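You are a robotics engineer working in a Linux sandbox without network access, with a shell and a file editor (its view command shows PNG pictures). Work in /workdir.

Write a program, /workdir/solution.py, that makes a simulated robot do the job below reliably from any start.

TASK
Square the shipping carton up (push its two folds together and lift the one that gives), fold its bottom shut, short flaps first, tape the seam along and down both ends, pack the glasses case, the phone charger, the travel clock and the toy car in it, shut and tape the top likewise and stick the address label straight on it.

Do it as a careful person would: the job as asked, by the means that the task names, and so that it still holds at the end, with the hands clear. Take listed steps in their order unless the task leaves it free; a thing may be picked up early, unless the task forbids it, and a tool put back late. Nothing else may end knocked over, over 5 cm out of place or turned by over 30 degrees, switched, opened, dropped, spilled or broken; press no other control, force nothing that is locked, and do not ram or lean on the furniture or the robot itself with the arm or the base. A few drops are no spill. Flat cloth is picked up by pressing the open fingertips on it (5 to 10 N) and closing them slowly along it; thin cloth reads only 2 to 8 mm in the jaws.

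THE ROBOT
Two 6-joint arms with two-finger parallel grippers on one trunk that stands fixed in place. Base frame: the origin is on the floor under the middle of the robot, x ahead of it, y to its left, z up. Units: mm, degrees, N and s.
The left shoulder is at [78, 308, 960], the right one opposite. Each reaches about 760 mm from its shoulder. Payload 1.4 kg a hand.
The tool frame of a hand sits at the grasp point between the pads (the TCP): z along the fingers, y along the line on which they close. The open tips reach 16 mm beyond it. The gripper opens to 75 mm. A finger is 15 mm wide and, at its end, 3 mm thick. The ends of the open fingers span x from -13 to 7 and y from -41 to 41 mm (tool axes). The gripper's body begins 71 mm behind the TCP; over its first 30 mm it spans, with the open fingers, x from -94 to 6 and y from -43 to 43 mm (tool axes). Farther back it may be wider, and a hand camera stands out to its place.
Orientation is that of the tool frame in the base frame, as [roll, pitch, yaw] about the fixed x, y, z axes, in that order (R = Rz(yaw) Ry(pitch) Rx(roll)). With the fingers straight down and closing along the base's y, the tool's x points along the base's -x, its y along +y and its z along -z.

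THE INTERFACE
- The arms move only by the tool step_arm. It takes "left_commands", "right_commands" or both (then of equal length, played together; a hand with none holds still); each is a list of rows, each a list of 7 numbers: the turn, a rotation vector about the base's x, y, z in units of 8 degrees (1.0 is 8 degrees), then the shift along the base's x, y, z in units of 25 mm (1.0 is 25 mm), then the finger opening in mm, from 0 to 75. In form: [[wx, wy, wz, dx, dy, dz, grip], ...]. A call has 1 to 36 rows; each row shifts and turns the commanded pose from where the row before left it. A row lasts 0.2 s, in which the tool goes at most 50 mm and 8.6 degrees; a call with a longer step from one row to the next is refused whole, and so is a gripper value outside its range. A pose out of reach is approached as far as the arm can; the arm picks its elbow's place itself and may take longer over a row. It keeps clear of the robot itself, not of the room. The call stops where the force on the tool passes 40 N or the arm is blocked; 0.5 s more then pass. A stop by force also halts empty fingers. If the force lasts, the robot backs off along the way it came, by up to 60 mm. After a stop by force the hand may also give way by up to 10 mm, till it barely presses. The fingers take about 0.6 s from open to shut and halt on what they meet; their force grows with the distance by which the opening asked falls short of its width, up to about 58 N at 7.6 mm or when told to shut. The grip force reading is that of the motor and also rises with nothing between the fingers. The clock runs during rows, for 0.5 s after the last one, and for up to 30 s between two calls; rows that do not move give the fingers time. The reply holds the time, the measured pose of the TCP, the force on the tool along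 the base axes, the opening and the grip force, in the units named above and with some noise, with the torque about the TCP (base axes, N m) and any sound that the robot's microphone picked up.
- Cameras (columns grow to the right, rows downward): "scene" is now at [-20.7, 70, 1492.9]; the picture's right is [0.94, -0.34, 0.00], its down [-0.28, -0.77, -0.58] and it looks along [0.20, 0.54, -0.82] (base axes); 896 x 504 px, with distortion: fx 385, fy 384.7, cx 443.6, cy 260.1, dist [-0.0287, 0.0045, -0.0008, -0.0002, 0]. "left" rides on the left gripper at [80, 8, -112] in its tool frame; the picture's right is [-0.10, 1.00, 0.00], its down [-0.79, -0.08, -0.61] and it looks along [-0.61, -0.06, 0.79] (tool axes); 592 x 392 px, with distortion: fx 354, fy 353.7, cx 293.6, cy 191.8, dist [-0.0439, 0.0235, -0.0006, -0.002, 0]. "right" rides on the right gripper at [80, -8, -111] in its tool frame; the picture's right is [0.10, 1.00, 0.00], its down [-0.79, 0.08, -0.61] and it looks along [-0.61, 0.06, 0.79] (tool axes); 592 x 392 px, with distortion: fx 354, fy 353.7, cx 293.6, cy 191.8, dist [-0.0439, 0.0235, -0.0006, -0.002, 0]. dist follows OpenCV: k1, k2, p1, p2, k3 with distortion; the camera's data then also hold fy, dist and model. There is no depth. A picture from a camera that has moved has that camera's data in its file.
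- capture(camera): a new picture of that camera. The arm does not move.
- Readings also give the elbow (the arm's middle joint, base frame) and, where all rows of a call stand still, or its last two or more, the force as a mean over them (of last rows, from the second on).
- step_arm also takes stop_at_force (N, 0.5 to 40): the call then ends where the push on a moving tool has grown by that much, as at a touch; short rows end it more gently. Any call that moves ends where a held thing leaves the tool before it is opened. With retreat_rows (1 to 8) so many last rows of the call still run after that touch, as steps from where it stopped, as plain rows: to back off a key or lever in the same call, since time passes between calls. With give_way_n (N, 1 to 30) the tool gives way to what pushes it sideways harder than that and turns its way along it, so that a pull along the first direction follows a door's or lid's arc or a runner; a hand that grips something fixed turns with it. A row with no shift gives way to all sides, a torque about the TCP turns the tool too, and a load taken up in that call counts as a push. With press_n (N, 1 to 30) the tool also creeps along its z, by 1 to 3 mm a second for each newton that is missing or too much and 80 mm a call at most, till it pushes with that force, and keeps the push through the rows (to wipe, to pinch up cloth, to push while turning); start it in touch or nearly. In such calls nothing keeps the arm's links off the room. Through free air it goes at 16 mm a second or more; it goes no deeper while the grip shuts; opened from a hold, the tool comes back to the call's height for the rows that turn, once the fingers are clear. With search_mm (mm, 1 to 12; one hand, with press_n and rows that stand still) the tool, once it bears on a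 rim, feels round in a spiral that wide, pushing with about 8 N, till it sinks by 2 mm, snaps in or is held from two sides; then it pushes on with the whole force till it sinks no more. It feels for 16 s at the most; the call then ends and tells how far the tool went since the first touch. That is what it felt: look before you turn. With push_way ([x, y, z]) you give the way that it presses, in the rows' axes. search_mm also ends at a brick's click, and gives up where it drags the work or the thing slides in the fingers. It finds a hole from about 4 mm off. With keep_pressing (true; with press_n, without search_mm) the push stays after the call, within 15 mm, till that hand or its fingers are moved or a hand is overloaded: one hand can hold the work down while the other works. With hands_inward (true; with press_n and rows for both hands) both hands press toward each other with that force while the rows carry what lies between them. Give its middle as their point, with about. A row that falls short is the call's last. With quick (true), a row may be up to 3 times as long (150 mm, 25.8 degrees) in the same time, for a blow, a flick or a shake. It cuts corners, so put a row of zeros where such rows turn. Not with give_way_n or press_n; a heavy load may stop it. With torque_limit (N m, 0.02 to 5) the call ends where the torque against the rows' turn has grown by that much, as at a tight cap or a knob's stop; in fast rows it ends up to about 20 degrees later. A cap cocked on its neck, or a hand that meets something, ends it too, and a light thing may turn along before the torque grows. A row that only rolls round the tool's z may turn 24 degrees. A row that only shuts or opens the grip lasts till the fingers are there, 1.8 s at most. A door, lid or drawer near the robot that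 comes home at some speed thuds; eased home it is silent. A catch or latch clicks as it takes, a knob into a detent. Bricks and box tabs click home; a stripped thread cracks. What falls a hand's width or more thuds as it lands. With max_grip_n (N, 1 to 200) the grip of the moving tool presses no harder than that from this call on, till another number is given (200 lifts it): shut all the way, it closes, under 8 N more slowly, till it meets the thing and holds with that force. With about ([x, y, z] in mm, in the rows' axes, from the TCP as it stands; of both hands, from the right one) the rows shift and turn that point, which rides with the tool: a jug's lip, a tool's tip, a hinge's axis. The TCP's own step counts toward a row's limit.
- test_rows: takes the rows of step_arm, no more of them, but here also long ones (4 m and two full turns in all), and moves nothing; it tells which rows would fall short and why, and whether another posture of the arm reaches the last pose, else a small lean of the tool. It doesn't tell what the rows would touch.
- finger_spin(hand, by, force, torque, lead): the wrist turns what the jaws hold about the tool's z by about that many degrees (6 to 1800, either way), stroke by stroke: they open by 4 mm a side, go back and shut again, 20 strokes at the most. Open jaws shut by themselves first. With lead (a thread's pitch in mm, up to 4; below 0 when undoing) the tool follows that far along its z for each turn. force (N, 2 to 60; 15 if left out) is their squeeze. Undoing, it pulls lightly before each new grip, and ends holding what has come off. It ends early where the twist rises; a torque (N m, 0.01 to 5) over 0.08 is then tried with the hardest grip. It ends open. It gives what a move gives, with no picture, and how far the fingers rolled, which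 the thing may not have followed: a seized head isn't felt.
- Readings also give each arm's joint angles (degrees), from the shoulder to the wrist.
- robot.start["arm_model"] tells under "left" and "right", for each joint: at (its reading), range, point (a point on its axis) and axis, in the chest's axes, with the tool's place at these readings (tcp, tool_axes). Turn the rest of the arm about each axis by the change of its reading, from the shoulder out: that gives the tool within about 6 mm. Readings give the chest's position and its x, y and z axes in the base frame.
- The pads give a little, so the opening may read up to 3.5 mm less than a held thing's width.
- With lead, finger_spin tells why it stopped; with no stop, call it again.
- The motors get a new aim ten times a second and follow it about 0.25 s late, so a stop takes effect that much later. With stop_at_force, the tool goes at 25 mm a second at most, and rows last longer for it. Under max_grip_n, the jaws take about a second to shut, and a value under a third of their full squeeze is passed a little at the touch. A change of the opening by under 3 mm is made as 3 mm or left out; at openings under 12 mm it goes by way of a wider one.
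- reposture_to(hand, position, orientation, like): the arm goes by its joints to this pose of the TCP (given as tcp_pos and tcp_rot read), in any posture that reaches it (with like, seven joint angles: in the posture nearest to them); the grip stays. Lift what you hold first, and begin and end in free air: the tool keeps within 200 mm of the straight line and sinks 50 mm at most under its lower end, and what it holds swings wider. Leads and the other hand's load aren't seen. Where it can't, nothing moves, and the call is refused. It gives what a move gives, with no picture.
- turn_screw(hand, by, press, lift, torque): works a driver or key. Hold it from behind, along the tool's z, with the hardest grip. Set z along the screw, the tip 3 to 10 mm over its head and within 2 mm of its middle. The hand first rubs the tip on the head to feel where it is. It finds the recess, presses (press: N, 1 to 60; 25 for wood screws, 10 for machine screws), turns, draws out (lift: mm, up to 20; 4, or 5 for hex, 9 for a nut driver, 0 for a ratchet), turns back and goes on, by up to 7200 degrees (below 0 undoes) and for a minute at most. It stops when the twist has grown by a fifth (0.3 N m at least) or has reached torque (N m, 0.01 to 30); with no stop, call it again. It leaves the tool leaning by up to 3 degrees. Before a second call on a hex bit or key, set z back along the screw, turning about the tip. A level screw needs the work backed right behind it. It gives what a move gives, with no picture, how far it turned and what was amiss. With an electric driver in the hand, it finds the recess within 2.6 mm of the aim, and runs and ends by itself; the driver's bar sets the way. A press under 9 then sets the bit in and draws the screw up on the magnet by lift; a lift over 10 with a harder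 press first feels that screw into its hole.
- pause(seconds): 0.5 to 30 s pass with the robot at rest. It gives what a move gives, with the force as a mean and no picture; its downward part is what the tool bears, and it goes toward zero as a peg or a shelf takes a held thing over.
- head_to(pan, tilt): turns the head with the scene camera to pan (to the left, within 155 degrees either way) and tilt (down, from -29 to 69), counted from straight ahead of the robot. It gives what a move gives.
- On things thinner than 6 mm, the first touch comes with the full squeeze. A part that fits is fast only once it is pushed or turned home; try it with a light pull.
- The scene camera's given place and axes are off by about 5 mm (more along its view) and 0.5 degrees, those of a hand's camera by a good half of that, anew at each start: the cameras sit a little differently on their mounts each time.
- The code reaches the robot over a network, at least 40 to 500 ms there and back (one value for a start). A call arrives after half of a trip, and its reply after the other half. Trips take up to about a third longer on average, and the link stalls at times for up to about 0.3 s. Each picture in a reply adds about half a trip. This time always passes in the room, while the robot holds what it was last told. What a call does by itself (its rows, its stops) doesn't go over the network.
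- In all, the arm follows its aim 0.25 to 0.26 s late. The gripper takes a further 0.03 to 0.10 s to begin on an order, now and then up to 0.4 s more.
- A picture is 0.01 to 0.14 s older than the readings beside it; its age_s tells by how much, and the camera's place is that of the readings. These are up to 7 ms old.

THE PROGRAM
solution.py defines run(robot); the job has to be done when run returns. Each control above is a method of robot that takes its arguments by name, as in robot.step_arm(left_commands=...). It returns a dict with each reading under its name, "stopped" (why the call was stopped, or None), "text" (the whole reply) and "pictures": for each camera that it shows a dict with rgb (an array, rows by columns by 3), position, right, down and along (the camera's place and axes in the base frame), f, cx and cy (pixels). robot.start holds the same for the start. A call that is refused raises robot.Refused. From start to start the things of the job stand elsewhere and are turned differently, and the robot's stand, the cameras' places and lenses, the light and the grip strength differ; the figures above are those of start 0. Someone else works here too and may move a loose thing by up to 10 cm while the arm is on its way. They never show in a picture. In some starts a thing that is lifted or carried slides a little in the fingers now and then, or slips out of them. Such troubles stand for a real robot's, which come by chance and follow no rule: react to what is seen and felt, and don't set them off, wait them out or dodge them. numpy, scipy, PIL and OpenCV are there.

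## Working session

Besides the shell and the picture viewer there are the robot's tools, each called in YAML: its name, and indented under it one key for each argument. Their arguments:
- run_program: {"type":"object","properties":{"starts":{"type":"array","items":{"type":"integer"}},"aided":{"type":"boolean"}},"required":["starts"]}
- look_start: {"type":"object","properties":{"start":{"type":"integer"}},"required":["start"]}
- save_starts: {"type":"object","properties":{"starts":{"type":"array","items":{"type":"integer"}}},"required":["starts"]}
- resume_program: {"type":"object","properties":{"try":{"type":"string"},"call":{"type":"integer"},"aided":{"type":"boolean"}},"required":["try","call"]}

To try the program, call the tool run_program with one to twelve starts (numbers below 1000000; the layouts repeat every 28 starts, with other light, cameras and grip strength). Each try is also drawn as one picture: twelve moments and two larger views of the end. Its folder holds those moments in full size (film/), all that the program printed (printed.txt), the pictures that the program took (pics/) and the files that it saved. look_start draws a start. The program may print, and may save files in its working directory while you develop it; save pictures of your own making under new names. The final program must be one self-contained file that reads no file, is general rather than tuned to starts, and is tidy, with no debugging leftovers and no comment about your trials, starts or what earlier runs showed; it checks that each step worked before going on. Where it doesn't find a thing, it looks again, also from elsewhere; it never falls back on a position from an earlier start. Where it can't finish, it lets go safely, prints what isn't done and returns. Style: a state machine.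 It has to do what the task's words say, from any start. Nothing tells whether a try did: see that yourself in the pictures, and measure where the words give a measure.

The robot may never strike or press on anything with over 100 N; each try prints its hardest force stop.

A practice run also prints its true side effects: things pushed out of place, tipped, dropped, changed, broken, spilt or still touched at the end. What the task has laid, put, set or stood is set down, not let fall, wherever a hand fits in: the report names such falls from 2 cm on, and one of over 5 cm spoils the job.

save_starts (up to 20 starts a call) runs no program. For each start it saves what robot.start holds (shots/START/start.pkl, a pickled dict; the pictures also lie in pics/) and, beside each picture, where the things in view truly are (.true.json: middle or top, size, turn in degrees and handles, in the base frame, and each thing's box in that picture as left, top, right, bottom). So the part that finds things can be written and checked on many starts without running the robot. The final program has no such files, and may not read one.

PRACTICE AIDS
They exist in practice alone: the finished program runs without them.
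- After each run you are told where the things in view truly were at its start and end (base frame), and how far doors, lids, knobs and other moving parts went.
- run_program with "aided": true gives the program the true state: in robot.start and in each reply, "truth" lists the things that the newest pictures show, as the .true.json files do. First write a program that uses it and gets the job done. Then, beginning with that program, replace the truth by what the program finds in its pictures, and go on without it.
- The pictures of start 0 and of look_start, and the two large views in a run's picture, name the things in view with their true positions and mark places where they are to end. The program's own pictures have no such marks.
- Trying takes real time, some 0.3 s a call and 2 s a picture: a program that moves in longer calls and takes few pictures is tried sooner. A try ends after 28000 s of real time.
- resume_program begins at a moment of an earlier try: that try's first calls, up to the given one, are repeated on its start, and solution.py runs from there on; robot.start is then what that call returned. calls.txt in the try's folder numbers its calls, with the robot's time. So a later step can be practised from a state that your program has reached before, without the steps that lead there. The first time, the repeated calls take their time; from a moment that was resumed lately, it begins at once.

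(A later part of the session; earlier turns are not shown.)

```bash
cd /workdir && cat src/a_maths.py src/b_arms.py
```

```text
"""Erect, tape, pack, close and label a shipping carton with two soft arms.

The file has five parts: geometry, the arms, sight, the things of the job, and the
state machine that does the job. Units are mm, degrees and N, in the base frame.
"""
import copy
import itertools
import math
from dataclasses import dataclass, field, replace
from functools import cached_property, partial

import cv2
import numpy as np
from scipy.spatial.transform import Rotation

HANDS = ('left', 'right')
SIDE = {'left': 1.0, 'right': -1.0}
OTHER = {'left': 'right', 'right': 'left'}
X, Y, Z = np.eye(3)
NONE = np.zeros(3)
TABLE_TOP = 740.0


class Setback(Exception):
    """A step did not work out; it may be tried again."""


# ---------------------------------------------------------------- geometry

def vec(*values):
    return np.array(values, float)


def norm(v):
    return np.linalg.norm(v, axis=-1)


def unit(v):
    return v / norm(v)[..., None]


def dot(a, b):
    return (a * b).sum(axis=-1)


def cross(a, b):
    return a[..., [1, 2, 0]] * b[..., [2, 0, 1]] - a[..., [2, 0, 1]] * b[..., [1, 2, 0]]


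def sin(angle):
    return np.sin(np.radians(angle))


def cos(angle):
    return np.cos(np.radians(angle))


def atan2(y, x):
    return np.degrees(np.arctan2(y, x))


def wrap(angle, period=360.0):
    return (angle + period / 2) % period - period / 2


def heading(angle):
    return X * cos(angle) + Y * sin(angle)


def bearing(v):
    return atan2(v[1], v[0])


def from_rotvec(w):
    return cv2.Rodrigues(np.radians(w))[0] if w.ndim == 1 else Rotation.from_rotvec(np.radians(w)).as_matrix()


def rotvec(R):
    return np.degrees(Rotation.from_matrix(R).as_rotvec())


def rot(axis, angle):
    return from_rotvec(unit(axis) * angle)


def axes(z, x):
    """The frame whose z is given and whose x comes nearest to the given one."""
    z, x = np.broadcast_arrays(unit(z), x)
    y = unit(cross(z, x))
    return np.stack([cross(y, z), y, z], axis=-1)


def times(R, v):
    return (R @ v[..., None])[..., 0]


def leaning(toward, lean):
    """Downward, but for a lean toward a level direction."""
    return toward * sin(lean) - Z * cos(lean)


class Blocks:
    """Cuboids, each given by its middle, its axes and half of its sizes."""

    def __init__(self, *blocks):
        self.centre = np.array([block[0] for block in blocks], float).reshape(-1, 3)
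        self.R = np.array([block[1] for block in blocks], float).reshape(-1, 3, 3)
        self.half = np.array([block[2] for block in blocks], float).reshape(-1, 3)

    def __add__(self, other):
        blocks = copy.copy(self)
        blocks.centre, blocks.R, blocks.half = (np.concatenate(pair) for pair in (
            (self.centre, other.centre), (self.R, other.R), (self.half, other.half)))
        return blocks

    def placed(self, origin, R):
        blocks = copy.copy(self)
        blocks.centre, blocks.R = origin + self.centre @ R.T, R @ self.R
        return blocks

    def local(self, points):
        flat = points @ self.R.transpose(1, 0, 2).reshape(3, -1)
        return flat.reshape(points.shape[:-1] + (-1, 3)) - np.einsum('bi,bij->bj', self.centre, self.R)

    def world(self, index, points):
        return self.centre[index] + np.einsum('nij,nj->ni', self.R[index], points)

    def gaps(self, balls):
        """How far each ball (x, y, z, radius) is from the nearest block."""
        points = np.ascontiguousarray(balls[..., :3].reshape(-1, 3).T, np.float32)
        local = self.R.transpose(0, 2, 1).astype(np.float32) @ points
        local -= np.einsum('bi,bij->bj', self.centre, self.R)[..., None].astype(np.float32)
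        beyond = np.maximum(abs(local) - self.half[..., None].astype(np.float32), 0)
        return np.sqrt((beyond ** 2).sum(axis=1).min(axis=0, initial=1e6)).reshape(balls.shape[:-1]) - balls[..., 3]

    def depths(self, origin, rays):
        """How far each ray goes till it meets a block."""
        start = self.local(origin)
        speed = self.local(origin + rays) - start + 1e-9
        near = ((-np.sign(speed) * self.half - start) / speed).max(axis=-1)
        far = ((np.sign(speed) * self.half - start) / speed).min(axis=-1)
        return np.where((near < far) & (near > 0), near, 1e5).min(axis=-1, initial=1e5)

    def edge_points(self, spacing):
        """Points along all edges: the block of each, and its place and direction in that block's axes."""
        index, points, along = [], [], []
        for b, half in enumerate(self.half):
            for axis, signs in itertools.product(range(3), itertools.product((-1, 1), repeat=2)):
                count = round(2 * half[axis] / spacing)
                for k in range(count):
                    points.append(half * (signs[:axis] + ((2 * k + 1) / count - 1,) + signs[axis:]))
                index += [b] * count
                along += [axis] * count
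        return np.array(index), np.array(points), np.eye(3)[along]

    def balls(self, spacing=30.0):
        """Tiny balls along the edges, to test these blocks against others."""
        points = self.world(*self.edge_points(spacing)[:2])
        return np.c_[points, np.zeros(len(points))]


def upright(centre, size, yaw=0.0):
    return centre, rot(Z, yaw), vec(*size) / 2


def carried(balls, p, R):
    """Balls given in a tool's axes, with the tool at one pose or many."""
    centres = p[..., None, :] + balls[:, :3] @ np.swapaxes(R, -1, -2)
    return np.concatenate([centres, np.broadcast_to(balls[:, 3:], centres.shape[:-1] + (1,))], axis=-1)


def gaps_between(a, b):
    """For each ball of a, its distance from the nearest of b."""
    p, q = a[..., :3], b[..., :3]
    square = dot(p, p)[..., :, None] + dot(q, q)[..., None, :] - 2 * p @ np.swapaxes(q, -1, -2)
    return (np.sqrt(abs(square)) - b[..., None, :, 3]).min(axis=-1) - a[..., 3]
# ---------------------------------------------------------------- the arms

UPPER, FORE, FORE_SKEW, WRIST, HAND, CRANK, HUB = 264.0, 252.2, 13.76, 73.9, 166.5, 44.0, 20.0
Q_LOW = vec(-148, -88, 19, -88, 2, -118)
Q_HIGH = vec(173, 118, 175, 88, 178, 118)
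STIFFNESS = vec(80, 80, 80, 10, 10, 10)          # N m per radian
SLACK = vec(0.2, 0.7, 0.45, 0.3, 0.4, 0.33)      # friction holds each joint back by so much
LASH = vec(0.17, 0.05, 0, 0.03, 0.05, 0)         # each link trails its motor by so much
TIP = vec(0, 0, 16)
PARKED = vec(-5, -30, 80, 50, 90, 0)

FINGER_BALLS = np.array([(2, 2, 11, 5), (-1, 3, 2, 7), (-4, 5, -10, 10), (-7, 7, -28, 13), (-28, 7, -30, 13),
                         (-10, 10, -54, 16), (-45, 10, -48, 16), (-80, 10, -58, 17)], float)
HAND_BALLS = np.array([(x, y, -88, 19) for x in (-12, -44, -76) for y in (-26, 0, 26)]
                      + [(-44, 0, -125, 32), (-44, 0, -170, 36), (80, 0, -112, 20), (45, 0, -118, 11),
                         (18, 0, -122, 11)], float)
TRUNK = Blocks(upright((35, 0, 875), (250, 820, 40)), upright((-10, 0, 1200), (90, 90, 640)))
TABLE = Blocks(upright((500, 0, TABLE_TOP - 100), (3000, 3000, 200)))


class Chain:
    """An arm's kinematics, with the faults of its joints' zeros and of its footing."""

    def __init__(self, hand, faults=(0,) * 11):
        faults = np.array(faults, float)
        self.side = SIDE[hand]
        self.zero = faults[:6]
        self.foot = vec(60, 300 * self.side, 960) + faults[6:9]
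        self.tilt = from_rotvec(vec(*faults[9:], 0))

    def joints(self, p, R):
        """The joint angles for tool poses; out of reach, the elbow's angle runs on below its range."""
        z, x = R[..., 2] @ self.tilt, R[..., 0] @ self.tilt
        c = (p - self.foot) @ self.tilt - HAND * z - CRANK * x
        radial = unit(c * (1, 1, 0))
        aside = np.degrees(np.arcsin(np.clip(dot(z, cross(Z, radial)), -1, 1)))
        pitch = atan2(dot(z, radial), z[..., 2]) % 360
        under = cos(pitch)[..., None] * radial - sin(pitch)[..., None] * Z
        roll = atan2(dot(cross(under, x), z), dot(under, x))
        out, up = dot(c, radial) - HUB - WRIST * sin(pitch), c[..., 2] - WRIST * cos(pitch)
        span = np.hypot(out, up)
        bend = np.degrees(np.arccos(np.clip((span ** 2 - UPPER ** 2 - FORE ** 2) / (2 * UPPER * FORE), -1, 1)))
        shoulder = atan2(out, up) - atan2(FORE * sin(bend), UPPER + FORE * cos(bend))
        elbow = bend + FORE_SKEW
        return np.stack([-self.side * atan2(c[..., 1], c[..., 0]), shoulder,
                         elbow - np.maximum(0, span - UPPER - FORE), pitch - shoulder - elbow,
                         90 + self.side * aside, -self.side * roll], axis=-1) - self.zero

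    def links(self, q):
        """Shoulder, elbow, wrist and the wrist's centre, the way its motor stands out, and the tool's pose."""
        swing, shoulder, elbow, wrist, aside, roll = np.moveaxis(q + self.zero, -1, 0)[..., None]
        ahead, left, up = self.tilt.T
        radial = cos(swing) * ahead - self.side * sin(swing) * left
        across = cross(up, radial)
        pitch, aside, roll = shoulder + elbow + wrist, self.side * (aside - 90), -self.side * roll
        points = [self.foot + HUB * radial]
        for length, angle in ((UPPER, shoulder), (FORE, shoulder + elbow - FORE_SKEW), (WRIST, pitch)):
            points.append(points[-1] + length * (sin(angle) * radial + cos(angle) * up))
        under = cos(pitch) * radial - sin(pitch) * up
        z = cos(aside) * (sin(pitch) * radial + cos(pitch) * up) + sin(aside) * across
        x = cos(roll) * under + sin(roll) * cross(z, under)
        return (*points, -under, points[-1] + HAND * z + CRANK * x, np.stack([x, cross(z, x), z], axis=-1))

    def pose(self, q):
        return self.links(q)[-2:]

    def jacobian(self, q):
        """Shift (mm) and turn (rad) of the tool for a radian of each joint."""
        p, R = self.pose(q + np.vstack([np.zeros(6), np.degrees(np.eye(6) * 1e-4)]))
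        turn = R[1:] @ R[0].T
        return np.c_[p[1:] - p[0], turn[:, 2, 1], turn[:, 0, 2], turn[:, 1, 0]].T / 1e-4

    def balls(self, q, grip):
        """The arm as balls (x, y, z, radius), from the fingertips back."""
        shoulder, elbow, wrist, centre, out, p, R = self.links(q)
        finger = FINGER_BALLS + vec(0, grip / 2, 0, 0)
        fingers = np.stack([finger, finger * (1, -1, 1, 1)], axis=1).reshape(-1, 4)
        rest = [(centre + 65 * out, 36), (wrist + 45 * out + 0.27 * (centre - wrist), 30)]
        rest += [(wrist + (elbow - wrist) * s, 42) for s in (0, 0.25, 0.5, 0.75, 1)]
        rest += [(elbow + (shoulder - elbow) * s, 42) for s in (0.25, 0.5)]
        rest = np.stack([np.insert(point, 3, radius, axis=-1) for point, radius in rest], axis=-2)
        return np.concatenate([carried(np.vstack([fingers, HAND_BALLS]), p, R), rest], axis=-2)


@dataclass
class Aim:
    """Where a point of the tool is to be, and with what force it is to push there; near is what it works on."""
    point: np.ndarray
    R: np.ndarray
    at: np.ndarray = field(default_factory=NONE.copy)
    push: np.ndarray = field(default_factory=NONE.copy)
    grip: float = None
    near: Blocks = field(default_factory=Blocks)

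    @property
    def tcp(self):
        return self.point - times(self.R, self.at)

    @property
    def wrench(self):
        return np.r_[self.push, cross(self.R @ self.at, self.push)]

    def by(self, shift=NONE, **changes):
        return replace(self, point=self.point + shift, **changes)


@dataclass
class Load:
    """What a hand carries, in the tool's axes."""
    weight: float = 0.0
    centre: np.ndarray = field(default_factory=NONE.copy)
    balls: np.ndarray = field(default_factory=lambda: np.zeros((0, 4)))


class Arm:
    """One arm's state, and the rows that bring its soft joints to an aim."""

    def __init__(self, hand, reply):
        self.hand = hand
        self.nominal = self.chain = Chain(hand)
        self.lag = np.zeros(6)
        self.load = Load()
        self.read(reply)
        self.grip = min(75, round(self.width))
        self.forget()

    def read(self, reply):
        R = Rotation.from_euler('xyz', reply[self.hand + '_tcp_rot'], degrees=True).as_matrix()
        self.reading = (vec(*reply[self.hand + '_tcp_pos']), R)
        self.q = self.nominal.joints(*self.reading) - self.lag
        self.force = vec(*reply[self.hand + '_force'])
        self.width = reply[self.hand + '_width']

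    def here(self, at=NONE):
        p, R = self.chain.pose(self.q)
        return Aim(p + R @ at, R, at)

    def joints(self, aim):
        return self.chain.joints(aim.tcp, aim.R)

    def posture(self, q):
        return Aim(*self.chain.pose(q))

    def balls(self, q, grip=None, load=None):
        balls, load = self.chain.balls(q, max(self.width, self.grip) if grip is None else grip), load or self.load
        if len(load.balls):
            balls = np.concatenate([balls, carried(load.balls, *self.chain.pose(q))], axis=-2)
        return balls

    def forget(self):
        """After a stop the robot commands the pose that the tool has got to."""
        self.aim = self.here()
        self.way = np.zeros(6)
        self.bias = np.zeros(6)
        self.command = self.nominal.pose(self.q + self.lag + self.give(self.q, self.aim.R, np.zeros(6)))

    def give(self, q, R, wrench):
        """How far the joints yield to the load in the hand and to a push."""
        lift = Z * self.load.weight
        wrench = wrench + np.r_[lift, cross(R @ self.load.centre, lift)]
        if not wrench.any():
            return np.zeros(6)
        return np.degrees(self.chain.jacobian(q).T @ wrench / 1000 / STIFFNESS)

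    def rows_needed(self, aim, step, turn):
        return max(norm(aim.tcp - self.aim.tcp) / step, norm(rotvec(aim.R @ self.aim.R.T)) / turn,
                   norm(aim.push - self.aim.push) / 2.5, 1 if aim.grip is None else 1 + abs(aim.grip - self.grip) // 7)

    def rows_to(self, aim, count):
        old, old_grip, rows = self.aim, self.grip, []
        begin, swing = old.tcp + old.R @ aim.at, rotvec(aim.R @ old.R.T)
        last = self.joints(old)
        for s in np.arange(1, count + 1) / count:
            R = from_rotvec(swing * s) @ old.R
            q = self.chain.joints(begin + (aim.point - begin) * s - R @ aim.at, R)
            self.way = np.clip(self.way + (q - last) / 0.15, -1, 1)
            self.lag = np.clip(self.lag + q - last, -LASH, LASH)
            if aim.grip is not None:
                self.grip = old_grip + (aim.grip - old_grip) * s
            wrench = old.wrench + (aim.wrench - old.wrench) * s
            wanted = q + self.lag + self.bias + SLACK * self.way + self.give(q, R, wrench)
            rows.append(self.row_to(*self.nominal.pose(np.clip(wanted, Q_LOW, Q_HIGH))))
            last = q
        self.aim = replace(aim, grip=None)
        return rows

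    def row_to(self, p, R):
        shift, swing = p - self.command[0], rotvec(R @ self.command[1].T)
        share = min(1.0, 49 / max(norm(shift), 1e-9), 8.5 / max(norm(swing), 1e-9))
        self.command = (self.command[0] + shift * share, from_rotvec(swing * share) @ self.command[1])
        return [float(value) for value in (*swing * share / 8, *shift * share / 25, np.clip(self.grip, 0, 75))]

    def correct(self):
        """Shift the command by what the joints have missed, and by their slack where they must turn back."""
        miss = self.joints(self.aim) - self.q
        way = np.sign(miss) * (abs(miss) > 0.06)
        self.bias = np.clip(self.bias + miss * abs(way), -2.0, 2.0)
        self.way = np.where(way * self.way < 0, 0.5 * way, self.way)

    def miss(self):
        return self.here(self.aim.at).point - self.aim.point

    def lack(self):
        """By how much the push falls short, to judge by how far the tool has stayed behind."""
        way = self.aim.push / max(norm(self.aim.push), 1e-9)
        levers = self.chain.jacobian(self.q).T @ self.aim.by(push=way).wrench
        return -1000 * dot(self.miss(), way) / max(dot(levers, levers / STIFFNESS), 1e-9)

    def is_there(self, tolerance):
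        return max(norm(self.miss()), norm(rotvec(self.aim.R @ self.here().R.T))) < tolerance


def joint_room(q):
    """By how much the joint nearest to its end stays clear of it."""
    return np.minimum(q - Q_LOW, Q_HIGH - q).min(axis=-1)


def joint_line(a, b, step):
    return np.linspace(a, b, max(2, math.ceil(abs(b - a).max() / step) + 1))


def find_route(start, goal, is_free, clearance):
    """Postures between which straight moves of the joints are free; two trees grow till they meet."""
    if is_free(start, goal):
        return [start, goal]
    rng = np.random.default_rng(0)
    trees = [[[start]], [[goal]]]
    for tree, reach in itertools.product(trees, (5, 8, 12, 16)):
        around = np.clip(tree[-1][-1] + reach * unit(rng.normal(size=(150, 6))), Q_LOW + 1, Q_HIGH - 1)
        clearest = around[np.argsort(np.exp(-clearance(around) / 12).sum(axis=1))[:20]]
        tree += itertools.islice((tree[-1] + [q] for q in clearest if is_free(tree[-1][-1], q)), 1)
    for k in range(500):
        grown, other = trees[k % 2], trees[1 - k % 2]
        target = rng.dirichlet((0.6, 0.6, 0.6)) @ [start, goal, PARKED] + rng.normal(0, 5 + k / 15, 6)
        target = np.clip(target, Q_LOW + 3, Q_HIGH - 3)
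        branch = min(grown, key=lambda path: norm(path[-1] - target))
        target = branch[-1] + (target - branch[-1]) * min(1, rng.uniform(8, 50) / norm(target - branch[-1]))
        if not is_free(branch[-1], target):
            continue
        grown.append(branch + [target])
        partner = min(other, key=lambda path: norm(path[-1] - target))
        if is_free(target, partner[-1]):
            path = (grown[-1] + partner[::-1])[::1 if k % 2 == 0 else -1]
            route, reached = [start], 0
            while reached < len(path) - 1:
                reached = next((j for j in range(len(path) - 1, reached + 1, -1)
                                if is_free(path[reached], path[j])), reached + 1)
                route.append(path[reached])
            return route
    return None


class Body:
    """Both arms."""

    def __init__(self, robot):
        self.robot = robot
        self.arms = {hand: Arm(hand, robot.start) for hand in HANDS}
        self.left, self.right = self.arms.values()
        self.heard = ''

    def take(self, reply):
        for arm in self.arms.values():
            arm.read(reply)
        self.heard += ' '.join(line for line in reply['text'].split('\n') if 'heard' in line)
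        return reply

    def move(self, left=None, right=None, step=30.0, turn=6.0, rest=0, **options):
        """Lead the hands through their aims, in time with each other; tell why the robot stopped, if it did."""
        paths = {self.arms[hand]: [path] if isinstance(path, Aim) else list(path)
                 for hand, path in zip(HANDS, (left, right)) if path}
        rows = {arm: [] for arm in paths}
        for k in range(max(map(len, paths.values()))):
            aims = {arm: path[min(k, len(path) - 1)] for arm, path in paths.items()}
            count = math.ceil(max(arm.rows_needed(aim, step, turn) for arm, aim in aims.items()))
            for arm, aim in aims.items():
                rows[arm] += arm.rows_to(aim, count)
        for arm in rows:
            rows[arm] += [arm.row_to(*arm.command)] * rest
        stopped = None
        for k in range(0, len(rows[arm]), 36):
            part = {arm.hand + '_commands': rows[arm][k:k + 36] for arm in rows}
            reply = self.take(self.robot.step_arm(**part, **options))
            stopped = reply['stopped'] or ('out of reach' if 'out of reach' in reply['text'] else None)
            if stopped:
                break
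        if stopped or 'stop_at_force' in options:
            for arm in self.arms.values():
                arm.forget()
        return stopped

    def go(self, **move):
        """A move that must not be stopped."""
        stopped = self.move(**move)
        if stopped:
            raise Setback(f'the arm was stopped ({stopped})')

    def settle(self, *hands, tolerance=1.2):
        """Bring hands that are in free air exactly to their aims."""
        for _ in range(4):
            astray = [self.arms[hand] for hand in hands if not self.arms[hand].is_there(tolerance)]
            if not astray:
                return
            for arm in astray:
                arm.correct()
            self.go(**{arm.hand: arm.aim for arm in astray})

    def reach(self, tolerance=1.2, step=30.0, **paths):
        self.go(step=step, **paths)
        self.settle(*paths, tolerance=tolerance)

    def insist(self, **paths):
        """Lead hands against something that yields; each pushes the harder, the more it stays behind."""
        more = dict.fromkeys(paths, 0.0)
        for aims in zip(*paths.values()):
            for _ in range(3):
                self.go(step=7, turn=4, **{hand: aim.by(push=aim.push * (1 + more[hand] / max(norm(aim.push), 3)))
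                                           for hand, aim in zip(paths, aims)})
                lacks = {hand: self.arms[hand].lack() for hand in paths}
                more = {hand: np.clip(more[hand] + 0.8 * lacks[hand], -3, 8) * bool(lacks[hand]) for hand in paths}
                if max(lacks.values()) < 2:
                    break

    def feel(self, way, **aims):
        """Press lightly on a surface at each aim; tell by how much it lies off the aim."""
        self.go(step=5, **{hand: aim.by(way * 2, push=way * 4) for hand, aim in aims.items()})
        return {hand: way * dot(self.arms[hand].here(aim.at).point - aim.point, way) for hand, aim in aims.items()}

    def set_grip(self, force=200, **openings):
        for hand, opening in openings.items():
            self.arms[hand].grip = opening
        self.move(rest=2, max_grip_n=force, **{hand: self.arms[hand].aim for hand in openings})

    def clearance(self, obstacles, **postures):
        """For each ball of the arms at these postures, its distance from the obstacles and from the other arm."""
        balls = {hand: arm.balls(postures.get(hand, arm.q)) for hand, arm in self.arms.items()}
        return np.concatenate([np.minimum((obstacles + TABLE).gaps(balls[hand]),
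                                          gaps_between(balls[hand], balls[OTHER[hand]])) for hand in postures], axis=-1)

    def travel(self, obstacles, **goals):
        """Take hands to their goals through free air: together if the straight way is free, else one by one."""
        starts = {hand: self.arms[hand].joints(self.arms[hand].aim) for hand in goals}
        ends = {hand: self.arms[hand].joints(goal) for hand, goal in goals.items()}
        start, end = (np.concatenate(list(postures.values())) for postures in (starts, ends))
        at_start, at_end = self.clearance(obstacles, **starts), self.clearance(obstacles, **ends)

        def clearance(postures):
            return self.clearance(obstacles, **dict(zip(goals, np.hsplit(postures, len(goals)))))

        def is_free(a, b, margin=22):
            line = joint_line(a, b, 2.0)
            wanted = np.minimum(at_start + 0.5 * norm(line - start)[:, None], at_end + 0.5 * norm(line - end)[:, None])
            return bool((clearance(line) > np.minimum(wanted - 3, margin)).all())

        if len(goals) > 1 and not is_free(start, end):
            for hand in sorted(goals, key=lambda hand: -self.clearance(Blocks(), **{hand: ends[hand]}).min()):
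                self.travel(obstacles, **{hand: goals[hand]})
            return
        route = find_route(start, end, is_free, clearance) or find_route(start, end, partial(is_free, margin=8), clearance)
        if not route:
            raise Setback('the arm has no free way')
        line = np.vstack([joint_line(a, b, 0.3) for a, b in zip(route, route[1:])])
        lines = dict(zip(goals, np.hsplit(line, len(goals))))
        poses = [self.arms[hand].chain.pose(lines[hand]) for hand in goals]
        rows = np.max([np.maximum(norm(np.diff(p, axis=0)) / 40, norm(rotvec(R[1:] @ R[:-1].transpose(0, 2, 1))) / 7.2)
                       for p, R in poses], axis=0).cumsum()
        marks = np.searchsorted(rows, np.arange(0.5, rows[-1] - 0.3))
        self.go(step=48, turn=8.4, **{hand: [*map(self.arms[hand].posture, lines[hand][marks]), goals[hand].by(grip=None)]
                                      for hand in goals})
```

```bash
cd /workdir && cat src/c_plan.py src/e_things.py
```

```text
# ---------------------------------------------------------------- planning

AMPLE, SCANT = 25.0, 6.0                         # room beyond which more is no better, and the least that will do
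# How much nearer than the forearm each ball may come to the work: the fingertips touch it.
LEEWAY = np.r_[np.repeat((99, 99, 22, 17, 15, 14, 14, 14), 2), [12] * (len(HAND_BALLS) + 2), [0] * 7]


class Ways:
    """The paths that a hand may take: a function of some numbers, and the lowest, best and highest of each."""

    def __init__(self, path, *ranges, load=None):
        self.path, self.load = path, load
        self.low, self.best, self.high = np.array(ranges, float).T

    def draw(self, rng, about, spread):
        reach, count = (self.high - self.low) * spread, min(6 ** len(about), 300)
        low, high = np.maximum(self.low, about - reach), np.minimum(self.high, about + reach)
        return np.vstack([about, rng.uniform(low, high, (count, len(about)))])

    def oddness(self, numbers):
        return 16 * (((numbers - self.best) / (self.high - self.low + 1e-9)) ** 2).sum(axis=1)


@dataclass
class Choice:
    """One of a hand's ways, and the room that it leaves to joint limits, obstacles and the other arm."""
    ways: Ways
    numbers: np.ndarray
    room: float = -1e3
    merit: float = -1e3
    balls: np.ndarray = None

    @property
    def aims(self):
        return self.ways.path(*self.numbers)


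def choose(arm, ways, numbers, obstacles, other):
    """The best of some ways, given the other arm's balls at each aim of its path."""
    aims = ways.path(*numbers.T[..., None])
    q = np.stack([np.broadcast_to(arm.joints(aim), (len(numbers), 6)) for aim in aims], axis=1)
    room = np.minimum((q - Q_LOW) * (3, 3, 0.9, 3, 3, 3), (Q_HIGH - q) * 3).min(axis=(1, 2), initial=AMPLE)
    if room.max() < -AMPLE:
        return Choice(ways, numbers[room.argmax()], room.max(), room.max())
    kept = np.argsort(-np.minimum(room + AMPLE * (np.arange(len(room)) == 0), 12), kind='stable')[:50]
    numbers, q, room = numbers[kept], q[kept], room[kept]
    balls = []
    for k, aim in enumerate(aims):
        balls.append(arm.balls(q[:, k], aim.grip, ways.load))
        near = (aim.near + TABLE).gaps(balls[-1][:, :len(LEEWAY)]) + LEEWAY
        room = np.minimum(room, np.minimum(near.min(axis=1), obstacles.gaps(balls[-1]).min(axis=1)))
    balls = np.stack(balls, axis=1)
    if other is not None:
        room = np.minimum(room, gaps_between(balls, other).min(axis=(1, 2)) - 6)
    merit = room - ways.oddness(numbers)
    best = merit.argmax()
    return Choice(ways, numbers[best], room[best], merit[best], balls[best])


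def plan(body, obstacles, ways, spreads=(1, 1, 0.3, 0.1)):
    """A choice for each hand that has ways; the hands choose in turn, ever nearer to their last choice.

    Of a list of such ways the best is taken, of a tuple the worst.
    """
    if isinstance(ways, list):
        return max((plan(body, obstacles, one, spreads) for one in ways), key=partial(least, measure='merit'))
    if isinstance(ways, tuple):
        first = plan(body, obstacles, ways[0], spreads)
        others = [plan(body, obstacles, one, spreads) for one in ways[1:] if least(first) > 0]
        return min([first, *others], key=partial(least, measure='merit'))
    rng = np.random.default_rng(0)
    chosen = {hand: Choice(ways[hand], ways[hand].best) for hand in ways}
    for spread, hand in itertools.product(spreads, ways):
        idle = body.arms[OTHER[hand]]
        other = chosen[idle.hand].balls if idle.hand in ways else idle.balls(idle.q)
        numbers = ways[hand].draw(rng, chosen[hand].numbers, spread)
        chosen[hand] = choose(body.arms[hand], ways[hand], numbers, obstacles, other)
        if chosen[hand].balls is None:
            return {hand: chosen[hand]}
    return chosen


def least(chosen, measure='room'):
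    return min(getattr(choice, measure) for choice in chosen.values())
# ---------------------------------------------------------------- the things

LENGTH, WIDTH, BOARD, FLAP, SLOT = 220.0, 150.0, 3.7, 76.0, 6.0
LONG_HINGE, SHORT_HINGE = 50.7, 46.8             # from the middle of the walls
LEAFLET_LEAN = 33.0

SHAPES = {
    'table': Blocks(upright((0, 0, -1), (1200, 820, 2))),
    'leaflet': Blocks((rot(X, -LEAFLET_LEAN) @ Z * 148.5, rot(X, -LEAFLET_LEAN), (210, 1, 148.5))),
    'tray': Blocks(upright((0, 0, 13), (240, 200, 2))),
    'feeder': Blocks(upright((0, 10, 37), (120, 100, 74))),
    'label': Blocks(upright((0, 0, 74.5), (76, 114, 1))),
    'gun': Blocks(upright((-90, -17, 29), (125, 20, 30)),
                  *(upright((35, 8, 29), (108, 21.5, 50), yaw) for yaw in np.arange(0, 180, 22.5))),
    'case': Blocks(upright((0, 0, 22), (145, 54, 22)), upright((0, 0, 22), (133, 42, 36))),
    'charger': Blocks(upright((0, 0, 31), (30, 42, 2))),
    'clock': Blocks(upright((0, 0, 32), (56, 28, 56))),
    'car': Blocks(upright((0, 0, 20), (30, 76, 16)), upright((0, 0, 34), (28, 34, 14))),
}
# What is in the arms' way, where that is more; nothing is known of the room on either side of the table.
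BULK = {
    'table': Blocks(upright((-700, -200, 0), (200, 1600, 2000)), upright((700, -200, 0), (200, 1600, 2000))),
    'tray': Blocks(upright((0, 0, 7), (240, 200, 14))),
    'gun': SHAPES['gun'] + Blocks(upright((115, -30, 29), (82, 70, 58)), upright((35, -5, 29), (130, 90, 58))),
    'charger': Blocks(upright((0, 0, 18), (30, 42, 28))),
}
CUES = {'carton': brownness, 'table': colour, 'leaflet': whiteness, 'tray': colour, 'feeder': darkness,
        'label': whiteness, 'gun': brownness, 'case': leather, 'charger': whiteness, 'clock': tealness, 'car': redness}
GOODS = ('case', 'car', 'clock', 'charger')


@dataclass
class Thing:
    """A rigid thing on the table."""
    name: str
    centre: np.ndarray
    yaw: float = 0.0

    @cached_property
    def R(self):
        return rot(Z, self.yaw)

    @property
    def blocks(self):
        return SHAPES[self.name].placed(self.centre, self.R)

    @property
    def bulk(self):
        return BULK[self.name].placed(self.centre, self.R) if self.name in BULK else self.blocks

    def point(self, *local):
        return self.centre + self.R @ local

    def moved(self, shift, turn=0.0):
        return replace(self, centre=self.centre + shift, yaw=self.yaw + turn)


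@dataclass
class Flap:
    """The hinge of a flap: its middle, the ways along it, into the carton and up the open flap, and its length."""
    hinge: np.ndarray
    along: np.ndarray
    inward: np.ndarray
    up: np.ndarray
    length: float

    def radial(self, angle):
        return self.up * cos(angle) + self.inward * sin(angle)

    def normal(self, angle):
        """The way that the flap's outer face looks."""
        return self.radial(angle - 90)

    def point(self, angle, radius, off=0.0, along=0.0):
        return self.hinge + self.radial(angle) * radius + self.normal(angle) * off + self.along * along

    def block(self, angle):
        return (self.point(angle, FLAP / 2), np.transpose([self.along, self.normal(angle), self.radial(angle)]),
                (self.length / 2, BOARD / 2, FLAP / 2))


@dataclass
class Carton(Thing):
    """The carton. Its centre is the spot of the table under its middle, and its x runs along its length.

    Its walls make the angle corner with each other. Its sides count from the end at +x to the left;
    upper and lower hold their flaps' angles. A lying carton's upper flaps point to its -y.
    """
    lying: bool = True
    corner: float = 2.0
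    upper: tuple = (0, 0, 0, 0)
    lower: tuple = (0, 0, 0, 0)

    @cached_property
    def frame(self):
        """The middle of the walls, and axes with z toward the upper flaps."""
        if self.lying:
            return self.centre + Z * (BOARD + WIDTH / 2 * sin(self.corner)), self.R @ rot(X, 90)
        return self.centre + Z * (LONG_HINGE + (BOARD / 2 if any(self.lower) else FLAP)), self.R

    def flap(self, side, end=1):
        middle, R = self.frame
        length, width = R[:, 0] * LENGTH, R @ heading(self.corner) * WIDTH
        out, along = ((length, width), (width, -length), (-length, -width), (-width, length))[side]
        inward, up = cross(R[:, 2], unit(along)), R[:, 2] * end
        hinge = middle + out / 2 - inward * BOARD / 2 + up * (LONG_HINGE if side % 2 else SHORT_HINGE)
        return Flap(hinge, unit(along), inward, up, norm(along) - SLOT)

    @cached_property
    def blocks(self):
        blocks = []
        for side in range(4):
            upper, lower = self.flap(side), self.flap(side, -1)
            blocks += [upper.block(self.upper[side]), lower.block(self.lower[side]),
                       ((upper.hinge + lower.hinge) / 2, np.transpose([upper.along, upper.inward, upper.up]),
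                        ((upper.length + SLOT) / 2, BOARD / 2, norm(upper.hinge - lower.hinge) / 2))]
        return Blocks(*blocks)

    @property
    def slack(self):
        """Whether the walls are up, but free to swing out of square."""
        return self.corner > 10 and not any(self.lower) and max(self.upper) < 60

    def with_flap(self, side, angle):
        return replace(self, upper=(*self.upper[:side], angle, *self.upper[side + 1:]))

    def tipped(self):
        """The carton after a quarter turn that takes its top to its +y."""
        if self.lying:
            return replace(self, lying=False)
        upper, lower = (tuple(angles[side] for side in (0, 3, 2, 1)) for angles in (self.lower, self.upper))
        return replace(self, lying=True, upper=upper, lower=lower, corner=180 - self.corner)

    def on_way(self, goal, share, lift):
        """The carton in the hands, part of the way to a goal; to one a quarter turn on, it rolls over an edge."""
        middle = self.frame[0] + (goal.frame[0] - self.frame[0]) * share
        turn = rot(Z, (goal.yaw - self.yaw) * share)
        held = replace(self, corner=self.corner + (goal.corner - self.corner) * share)
        if goal.lying != self.lying:
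            first, last = self.frame[0] - self.centre, goal.frame[0] - goal.centre
            edge, last_edge = self.centre + self.R[:, 1] * last[2], goal.centre - goal.R[:, 1] * first[2]
            turn = turn @ rot(self.R[:, 0], -90 * share)
            middle = edge + (last_edge - edge) * min(1, 2 * share) + turn @ (self.frame[0] - edge)
        held.frame = (middle + Z * lift, turn @ self.frame[1])
        return held


def on_table(point):
    return vec(point[0], point[1], TABLE_TOP)


def refine(view, thing, cue, reaches=(5, 3, 2), covers=Blocks()):
    """A thing's exact place, from a near guess, and the share of its outline that shows there."""
    def placed(changes):
        return thing.moved(vec(*changes[:2], 0), changes[2])

    spacing = max(3.0, thing.blocks.half.max() / 30)
    changes, shares = fit_edges(lambda changes: [(view, placed(changes).blocks)], [cue], vec(15, 15, 8),
                                reaches, spacing, covers)
    return placed(changes), shares[0]


def search(view, thing, cue, seeds, radius, yaws, stride=5.0):
    """The best match of a thing near any of the seeds, with its score."""
    score, found = max((scan(view, cue, replace(thing, centre=on_table(seed)), radius, yaws, stride)
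                        for seed in seeds), key=lambda match: match[0])
    return score, refine(view, found, cue, (stride + 1, 3, 2))[0]


def match_carton(view, guess, radius, turn):
    """The carton's place and shape near a guess, and the share of its outline that shows there."""
    cue = cardboard(view)
    sprung = [10 < angle < 89.5 for angle in guess.upper]

    def fitted(carton, flaps, reaches):
        def changed(by):
            shaped = replace(carton, corner=carton.corner + by[3], upper=tuple(carton.upper + by[4:]))
            return shaped.moved(vec(*by[:2], 0), by[2])

        spread = vec(15, 15, 8, 10 if carton.slack else 0.001, *(0.001 + flaps * vec(*sprung)))
        changes, shares = fit_edges(lambda by: [(view, changed(by).blocks)], [cue], spread, reaches)
        return changed(changes), shares[0]

    corners = range(18, 125, 14) if guess.slack else [guess.corner]
    matches = sorted((scan(view, cue, replace(guess, corner=corner), radius, guess.yaw + np.arange(-turn, turn + 1, 6), 9)
                      for corner in corners if abs(corner - guess.corner) < 2.5 * turn), key=lambda match: -match[0])
    carton = max((fitted(match, 0, (8, 5, 3)) for _, match in matches[:3]), key=lambda fit: fit[1])[0]
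    for side in (3, 1, 0, 2):
        if sprung[side]:
            carton = max((carton.with_flap(side, angle) for angle in range(-6, 90, 4)),
                         key=lambda other: evidence(view, cue, other.blocks))
    return fitted(carton, 2, (3, 2, 2))


def survey(view):
    """All things on the table as one view shows them, each with the score of its match."""
    found = {}

    def find(thing, seeds, radius, yaws, stride):
        found[thing.name] = search(view, thing, CUES[thing.name](view), seeds, radius, yaws, stride)
        return found[thing.name][1]

    carton = find(Carton('carton', NONE), blobs(view, brownness(view), 750, 300), 48, range(0, 180, 4), 8)
    find(Thing('gun', NONE), blobs(view, redness(view), 790, 110, 3), 56, range(0, 360, 8), 8)
    clock = find(Thing('clock', NONE), blobs(view, tealness(view), 780, 50, 3), 15, range(0, 180, 8), 3)
    case = find(Thing('case', NONE), [clock.centre], 160, range(0, 180, 6), 5)
    find(Thing('car', NONE), [clock.centre], 160, range(0, 180, 8), 4)
    tray = find(Thing('tray', NONE), [(clock.centre + case.centre) / 2], 45, range(0, 180, 2), 3)
    find(Thing('charger', NONE), [tray.centre], 110, range(0, 180, 10), 4)
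    print_closed = cv2.morphologyEx(whiteness(view), cv2.MORPH_CLOSE, np.ones((5, 5)))
    label = find(Thing('label', NONE), blobs(view, print_closed, 815, 80, 12), 20, range(0, 180, 5), 4)
    find(Thing('feeder', NONE), [label.centre], 36, [label.yaw, label.yaw - 180], 4)
    leaflet = find(Thing('leaflet', NONE), [carton.centre + X * 200], 320, range(-150, -30, 3), 8)
    find(Thing('table', NONE), [leaflet.centre], 120, leaflet.yaw + np.arange(-15, 15), 6)
    found['carton'] = found['carton'][0], min((carton, carton.moved(NONE, -180)), key=lambda c: slot_light(view, c))
    return found


def slot_light(view, carton):
    """How light a view is where a flat carton has its two dark slots."""
    slots = [carton.flap(1, end).point(0, radius, BOARD / 2, LENGTH / 2 + aside)
             for end in (1, -1) for radius in range(10, 70, 5) for aside in range(-6, 7)]
    return sample(whiteness(view), view.project(np.array(slots))).reshape(-1, 13).min(axis=1).mean()
```

```bash
cd /workdir && cat dev/hooks.py dev/build.py dev/all.py dev/mock.py dev/mock_eyes.py dev/L dev/film.py dev/ed.py; python3 dev/build.py RESUME='runs/062_start27/s0162_fold*' FILM=tape,insist; ls runs/062_start27 | head -30
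```

```text
# appended to the sources in development builds: logging, saving and resuming
import pickle,time,traceback,os
np.set_printoptions(precision=1,suppress=True,linewidth=220)
class Dev: truth=None; log=None; n=0; t=0; T={}; job=None; shots=None; tn={}
def say(*a):
    if Dev.log is None: Dev.log=open('log.txt','w')
    print(*[('%.1f'%x if isinstance(x,float) else x) for x in a],file=Dev.log,flush=True)
class Spy:
    def __init__(s,robot): s.r=robot; s.start=robot.start; s.Refused=robot.Refused
    def __getattr__(s,name):
        def call(**k):
            Dev.n+=1; r=getattr(s.r,name)(**k); Dev.t=r.get('time_s',Dev.t); Dev.truth=r.get('truth')
            for t in r.get('truth') or []: n=t['name'].replace('shipping carton','C'); Dev.T[n]=t; Dev.tn[n]=Dev.n
            odd=[l[:260] for l in r['text'].split('\n') if l and not l.startswith(('taken','time_s','chest','head p','left joints allow','right joints allow')+tuple(h+'_'+k for h in HANDS for k in ('tcp','force:','wrist','width','gripper_f','joint','elbow','mean')))]
            if odd: say('  >>',Dev.n,*odd)
            if name=='capture':
                Dev.shots=Dev.shots or open('shots.pkl','wb'); c=k['camera']
                pickle.dump((Dev.n,c,r['pictures'][c],freeze(),r.get('truth')),Dev.shots); Dev.shots.flush()
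            return r
        return call
def freeze():
    j=Dev.job; return dict(arms=j.body.arms,eyes={k:v for k,v in j.eyes.__dict__.items() if k not in('robot','body')},job={k:v for k,v in j.__dict__.items() if k not in('robot','body','eyes')})
def thaw(j,d):
    for h in HANDS: j.body.arms[h].__dict__.update(d['arms'][h].__dict__)
    j.eyes.__dict__.update(d['eyes']); j.__dict__.update(d['job'])
def truth():
    T={n:t for n,t in Dev.T.items() if Dev.tn[n]==Dev.n}
    return ' '.join('%s=%.0f'%(''.join('k' if w=='back' else w[0] for w in n.split()[1:]),t['now']) for n,t in sorted(T.items()) if 'now' in t and abs(t['now'])>2.5 and abs(t['now']-90.5)>1.5 and n not in('C back wall','C left wall'))+(' C=%d,%d,%d/%d/%d'%(*T['C']['centre'],T['C']['yaw'],T['C']['tilt']) if 'C' in T else '')+''.join(' %s=%s'%(n,{k:v for k,v in t.items() if k not in('name','box','handles')}) for n,t in T.items() if 'tape' in n and 'gun' not in n)+gun_error(T)
def gun_error(T):
    a=Dev.job.body.left; t=T.get('red tape gun')
    if not t or a.load.weight!=5.4: return ''
    h=a.here(-GUN_HOLD@GUN_AXES); return ' G%s'%((t['centre']-h.point-(h.R@GUN_AXES.T)[:,2]*29)).round()
_move=Body.move
def move(self,left=None,right=None,**k):
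    st=[f.name for f in traceback.extract_stack()[-7:-1] if f.name!='move']; P=[[p] if isinstance(p,Aim) else list(p or []) for p in (left,right)]; left,right=P
    if max(map(len,P))>1 and 'travel' not in st and any(n in st for n in FILM):
        for i in range(max(map(len,P))):
            r=move(self,*[p and p[min(i,len(p)-1)] for p in P],**k)
            if r: break
        return r
    r=_move(self,left,right,**k)
    if 'travel' not in st and 'settle' not in st:
        say('%d %s'%(Dev.n,[n for n in st if n not in('go','reach')][-1][:4]),*['%s %d,%d,%d p%.0f w%.0f'%(a.hand[0],*a.miss().round(),norm(a.aim.push),a.width) for a,p in zip(self.arms.values(),(left,right)) if p],truth())
        if FILM and any(n in st for n in FILM): self.robot.capture(camera='scene')
    return r
Body.move=move
def tell(c): return '(%.0f %.0f %.1f) %s c%.0f %s'%(*c.centre[:2],c.yaw,'LS'[not c.lying],c.corner,np.round(c.upper).astype(int))
_match=match_carton
def match_carton(view,g,*a):
    c,sh=_match(view,g,*a); e=''
    if Dev.tn.get('C')==Dev.n: k=1 if any(c.lower) else 3; e='err %s %.1f'%(((c.flap(k).hinge+c.flap(k,-1).hinge)/2-Dev.T['C']['centre']).round(),c.yaw-Dev.T['C']['yaw'])
    say('  seen',Dev.n,tell(g),'->',tell(c),'%.2f'%sh,e,truth().split(' C=')[0]); return c,sh
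def brief(ch): return ' '.join('%s %.0f/%.0f %s'%(h[0],c.room,c.merit,c.numbers.round().astype(int)) for h,c in ch.items())
def spy(cls,name,show):
    f=getattr(cls,name)
    def g(*a,**k): r=f(*a,**k); say('  '+name,show(r)); return r
    setattr(cls,name,g)
spy(Job,'plan',brief); spy(Body,'feel',lambda r:[round(float(v.sum()),1) for v in r.values()])
def register():
    import sys,types
    m=sys.modules.setdefault('prog',types.ModuleType('prog'))
    for c in (Chain,Arm,Aim,Load,Thing,Carton,Blocks,View,Flap): c.__module__='prog'; setattr(m,c.__name__,c)
register()
def run(robot):
    robot=Spy(robot)
    if 'left_tcp_pos' not in robot.start: robot.start=robot.pause(seconds=0.5)
    job=Dev.job=Job(robot); state=job.look_round
    if RESUME:
        n,name,d=pickle.load(open(RESUME,'rb')); thaw(job,d); state=getattr(job,FIRST or name); Dev.n+=n
    while state and state.__name__ not in STOP:
        pickle.dump((Dev.n,state.__name__,freeze()),open('s%04d_%s.pkl'%(Dev.n,state.__name__),'wb')); say('==',state.__name__,Dev.n,'t',Dev.t,'cpu',time.process_time())
        try: state=job.step(state) if hasattr(job,'step') and not STRICT else state()
        except Exception as e: say(traceback.format_exc()[-700:] if not isinstance(e,Setback) else 'SETBACK %s'%e); print('failed in',state.__name__,e); return
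    name=state.__name__ if state else 'end'; pickle.dump((Dev.n,name,freeze()),open('s%04d_%s.pkl'%(Dev.n,name),'wb')); say('== stop',name,Dev.n,Dev.t)
    try: 'extra' in globals() and extra(job)
    except Exception as e: say(traceback.format_exc()[-700:]); print('extra failed',e)
# build.py final | build.py [STOP=a,b] [FILM=a,b] [RESUME=runs/x/sNNNN_state.pkl] [FIRST=state] [STRICT=0] [X=dev/extra.py]
import sys,glob
src='\n\n'.join(open(f).read() for f in sorted(glob.glob('/workdir/src/*.py')))
src=src.replace('\n\n\n    # ---','\n\n    # ---')
if sys.argv[1:]!=['final']:
    o=dict(a.split('=') for a in sys.argv[1:])
    src+='\nSTOP=%r; FILM=%r; RESUME=%r; FIRST=%r; STRICT=%s\n'%(o.get('STOP','').split(','),[f for f in o.get('FILM','').split(',') if f],o.get('RESUME') and '/workdir/'+glob.glob(o['RESUME'])[0],o.get('FIRST'),o.get('STRICT','1'))
    src+='TRUTH=%s\n'%o.get('TRUTH',0)+open('/workdir/dev/hooks.py').read()+(open(o['X']).read() if 'X' in o else '')
compile(src,'solution.py','exec'); open('/workdir/solution.py','w').write(src)
# the program's sources in one namespace
import glob,sys,pickle,json,time
open('/tmp/prog.py','w').write('\n\n'.join(open(f).read() for f in sorted(glob.glob('/workdir/src/*.py')))+'\nSTOP=FILM=[];RESUME=None;TRUTH=0\n'+open('/workdir/dev/hooks.py').read())
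exec(compile(open('/tmp/prog.py').read(),'/tmp/prog.py','exec')); Dev.log=sys.stdout
def shots(run):
    f=open(run+'/shots.pkl','rb'); out=[]
    try:
        while 1: out.append(pickle.load(f))
    except EOFError: return out
class Fake:
    class Refused(Exception): pass
    start=pickle.load(open('/workdir/shots/27/start.pkl','rb'))
    def capture(s,camera): return {'pictures':{camera:s.pic}}
def job_at(d,pic=None):
    j=Dev.job=Job(Fake()); thaw(j,copy.deepcopy(d)); j.robot.pic=pic; return j
def job_of(pattern): return job_at(pickle.load(open(sorted(glob.glob('/workdir/runs/'+pattern))[-1],'rb'))[2])
np.set_printoptions(precision=1,suppress=True,linewidth=200)
def draw(im,view,blocks,col=(0,255,0),k=1,sp=4):
    o=Outline(view,blocks,sp); P=o.points(blocks)
    for (x,y),s in zip((view.project(P)+.5)*k-.5,view.shows(P)):
        if abs(x)<1e4 and abs(y)<1e4: cv2.circle(im,(round(x),round(y)),0,col if s else (255,0,255),-1)
def big(rgb,k=1): return cv2.resize(np.ascontiguousarray(rgb[...,::-1]),None,fx=k,fy=k,interpolation=cv2.INTER_CUBIC)
def tile(ims,cols,out='/tmp/m.png'):
    ims=list(ims)
    while len(ims)%cols: ims.append(ims[0]*0)
    cv2.imwrite(out,np.vstack([np.hstack(ims[i:i+cols]) for i in range(0,len(ims),cols)]))
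TRUE={'tray':'lost property tray','feeder':'label feeder','label':'address label','gun':'red tape gun','case':'glasses case','charger':'phone charger','clock':'travel clock','car':'toy car'}

def layouts(pat='05[12]_*'):
    for run in sorted(glob.glob('/workdir/runs/'+pat),key=lambda r:int(r.split('start')[1])):
        s=int(run.split('start')[1]); f='/workdir/runs/layout%02d.pkl'%s
        if not os.path.exists(f):
            S=shots(run); j=job_at(S[-1][3]); T={t['name']:t for e in S[::-1] for t in e[4]}
            for n,t in TRUE.items():
                if t in T: j.things[n]=Thing(n,on_table(T[t]['centre']),T[t]['yaw'])
            pickle.dump({n:(t.centre,t.yaw) for n,t in j.things.items()},open(f,'wb'))
    for f in sorted(glob.glob('/workdir/runs/layout*.pkl')):
        j=Dev.job=Job(Fake()); j.things={n:(Carton if n=='carton' else Thing)(n,*t) for n,t in pickle.load(open(f,'rb')).items()}
        for a in j.body.arms.values(): a.q=PARKED.copy(); a.forget()
        yield int(f[-6:-4]),j
def brief(ch): return ' '.join('%s %.0f/%.0f %s'%(h[0],c.room,c.merit,c.numbers.round().astype(int)) for h,c in ch.items())
def where(c): return '(%.0f %.0f %.0f)'%(*c.centre[:2],c.yaw)
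def why(j,ch,ob):
    out=[]
    for h,c in ch.items():
        arm=j.body.arms[h]; L=[]
        for k,a in enumerate(c.aims):
            q=arm.joints(a); b=arm.balls(q,a.grip,c.ways.load)
            for n,v in (('lo',(q-Q_LOW)*(3,3,.9,3,3,3)),('hi',(Q_HIGH-q)*3),('near',a.near.gaps(b[:len(LEEWAY)])+LEEWAY),('tab',TABLE.gaps(b[:len(LEEWAY)])+LEEWAY),('ob',ob.gaps(b)))+((('arm',gaps_between(b,ch[OTHER[h]].balls[k])-6),) if len(ch)>1 else ()):
                L.append((v.min(),n,v.argmin(),k))
        L.sort(); seen=[]
        for v,n,i,k in L:
            if n not in [s[1] for s in seen] and v<25 and len(seen)<3: seen.append((v,n,i,k))
        out.append('%s%s '%(h[0],c.numbers.round().astype(int))+' '.join('%.0f:%s%d@%d'%s for s in seen))
    return ' | '.join(out)
# dry run of solution.py from a layout, on a robot that simply follows its rows: mock.py layouts [first state]
import sys,pickle,os,glob,time,traceback
exec(compile(open('/workdir/solution.py').read(),'solution.py','exec'))
class Mock:
    class Refused(Exception): pass
    def __init__(s): s.start=pickle.load(open('/workdir/shots/27/start.pkl','rb')); s.S=dict(s.start,text='',stopped=None); s.t=0
    def step_arm(s,**k):
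        for h in HANDS:
            rows=k.get(h+'_commands')
            if rows is None: continue
            assert 1<=len(rows)<=36; n=len(rows)
            for r in rows: assert len(r)==7 and 0<=r[6]<=75 and norm(vec(*r[3:6]))*25<=50 and norm(vec(*r[:3]))*8<=8.6,r
            a=Dev.job.body.arms[h]; q=a.joints(a.aim); p,R=a.nominal.pose(q+a.lag)
            if joint_room(q)<0: print('  !! joint limit',h,q,[f.name for f in traceback.extract_stack()[1:-3]])
            s.S[h+'_tcp_pos']=p; s.S[h+'_tcp_rot']=Rotation.from_matrix(R).as_euler('xyz',degrees=True); s.S[h+'_width']=max(r[6],22 if 'gun' in Dev.state else 0)
        s.t+=n*.2+.8; return dict(s.S)
    def capture(s,camera): return {'text':'','pictures':{camera:s.start['pictures'][camera]}}
    def __getattr__(s,n): return lambda **k: dict(s.S)
exec(open('/workdir/dev/mock_eyes.py').read())
Dev.state=''; Dev.log=open('/tmp/mock.log','w')
for n in ([int(f[-6:-4]) for f in sorted(glob.glob('/workdir/runs/layout*.pkl'))] if sys.argv[1]=='all' else map(int,sys.argv[1].split(','))):
    j=Dev.job=Job(Mock()); j.things={k:(Carton if k=='carton' else Thing)(k,*t) for k,t in pickle.load(open('/workdir/runs/layout%02d.pkl'%n,'rb')).items()}
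    j.park(); state=j.square_up; out=Dev.out=[]; t=time.time(); say('#### layout',n)
    try:
        while state and state.__name__ not in STOP and len(out)<150: out.append('|'+''.join(w[0] for w in state.__name__.split('_'))); say('==',state.__name__); Dev.state=state.__name__; pickle.dump(freeze(),open('/tmp/mock_%d_%s.pkl'%(n,state.__name__),'wb')); state=state()
    except Exception as e: out.append('SETBACK %s %s'%(e,[f.name for f in traceback.extract_tb(e.__traceback__)][1:]))
    print(n,' '.join(out),'sim %.0f cpu %.0f'%(j.robot.t,time.time()-t),flush=True)
match_carton=lambda view,c,*a:(c,1)
_plan=Job.plan; _shift=Job.shift_carton
def _p(self,*a,**k): r=_plan(self,*a,**k); Dev.out.append('%.0f'%least(r)); return r
def _s(self,g): Dev.out.append('>(%.0f %.0f %.0f)'%(*g.centre[:2],g.yaw)); return _shift(self,g)
Job.plan=_p; Job.shift_carton=_s
_fr=find_route
def find_route(a,b,f,cl):
    r=_fr(a,b,f,cl)
    if r: return r
    else:
        print('  NOWAY',*['%s %.0f@%d'%(q.round(),c.min(),c.argmin()) for q,c in zip((a,b),cl(np.array([a,b])))],*[x.q.round() for x in Dev.job.body.arms.values()])
#!/bin/bash
cat $(ls -d /workdir/runs/[0-9]*${1:+start$1}/ | tail -1)log.txt | cut -c1-${2:-170}
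# film.py run first last [size] [scale] [camera]: crops round the carton of the pictures that a run took
exec(open('/workdir/dev/all.py').read())
run=sorted(glob.glob('/workdir/runs/'+sys.argv[1]))[-1]; a,b=map(int,sys.argv[2:4]); o=sys.argv[4:]
size=int(o[0]) if o else 130; k=float(o[1]) if o[1:] else 1.2; cam=o[2] if o[2:] else 'scene'; ims=[]; at=None
for e in shots(run):
    if a<=e[0]<=b and e[1] in cam:
        if e[1]=='scene':
            j=job_at(e[3],e[2]); at=at if at is not None else j.eyes.view().project(j.things['carton'].frame[0]).astype(int); x,y=at
            im=big(np.pad(e[2]['rgb'],((size,size),(size,size),(0,0)))[y+size//8:y+2*size-size//8,x:x+2*size],k)
        else: im=big(e[2]['rgb'],k)
        cv2.putText(im,str(e[0]),(3,14),0,.5,(0,255,255)); ims.append(im)
tile(ims,min(len(ims),1300//ims[0].shape[1]))
import glob
def sub(f,*pairs):
    f=f if '/' in f else glob.glob('/workdir/src/*%s*.py'%f)[0]; s=open(f).read()
    for a,b in zip(pairs[::2],pairs[1::2]):
        assert s.count(a)==1,(f,a,s.count(a)); s=s.replace(a,b)
    open(f,'w').write(s)
def put(f,text,after=None):
    """replace (or add) each def/class in text, at its indentation"""
    import re
    f=f if '/' in f else glob.glob('/workdir/src/*%s*.py'%f)[0]; L=open(f).read().rstrip('\n').split('\n')
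    N=text.strip('\n').split('\n'); ind=len(N[0])-len(N[0].lstrip())
    def spans(L):
        out={}
        for i,l in enumerate(L):
            m=re.match(' {%d}(def|class) (\\w+)'%ind,l)
            if m:
                a=i
                while a and L[a-1].strip().startswith('@'): a-=1
                b=i+1
                while b<len(L) and (not L[b].strip() or len(L[b])-len(L[b].lstrip())>ind): b+=1
                while not L[b-1].strip(): b-=1
                out.setdefault(m[2],[]).append((a,b))
        return out
    for name,((a,b),) in spans(N).items():
        S=spans(L)
        if name in S: assert len(S[name])==1,name; (c,d),=S[name]; L[c:d]=N[a:b]
        else: d=S[after][-1][1] if after else len(L); L[d:d]=['']*(1 if ind else 2)+N[a:b]
        after=name
    open(f,'w').write('\n'.join(L)+'\n')
calls.txt
film
film.png
log.txt
pics
printed.txt
s0117_tip_over.pkl
s0124_fold_short_flaps.pkl
s0130_fold_short_flaps.pkl
s0162_end.pkl
s0162_fold_long_flaps.pkl
shots.pkl
solution.py
```

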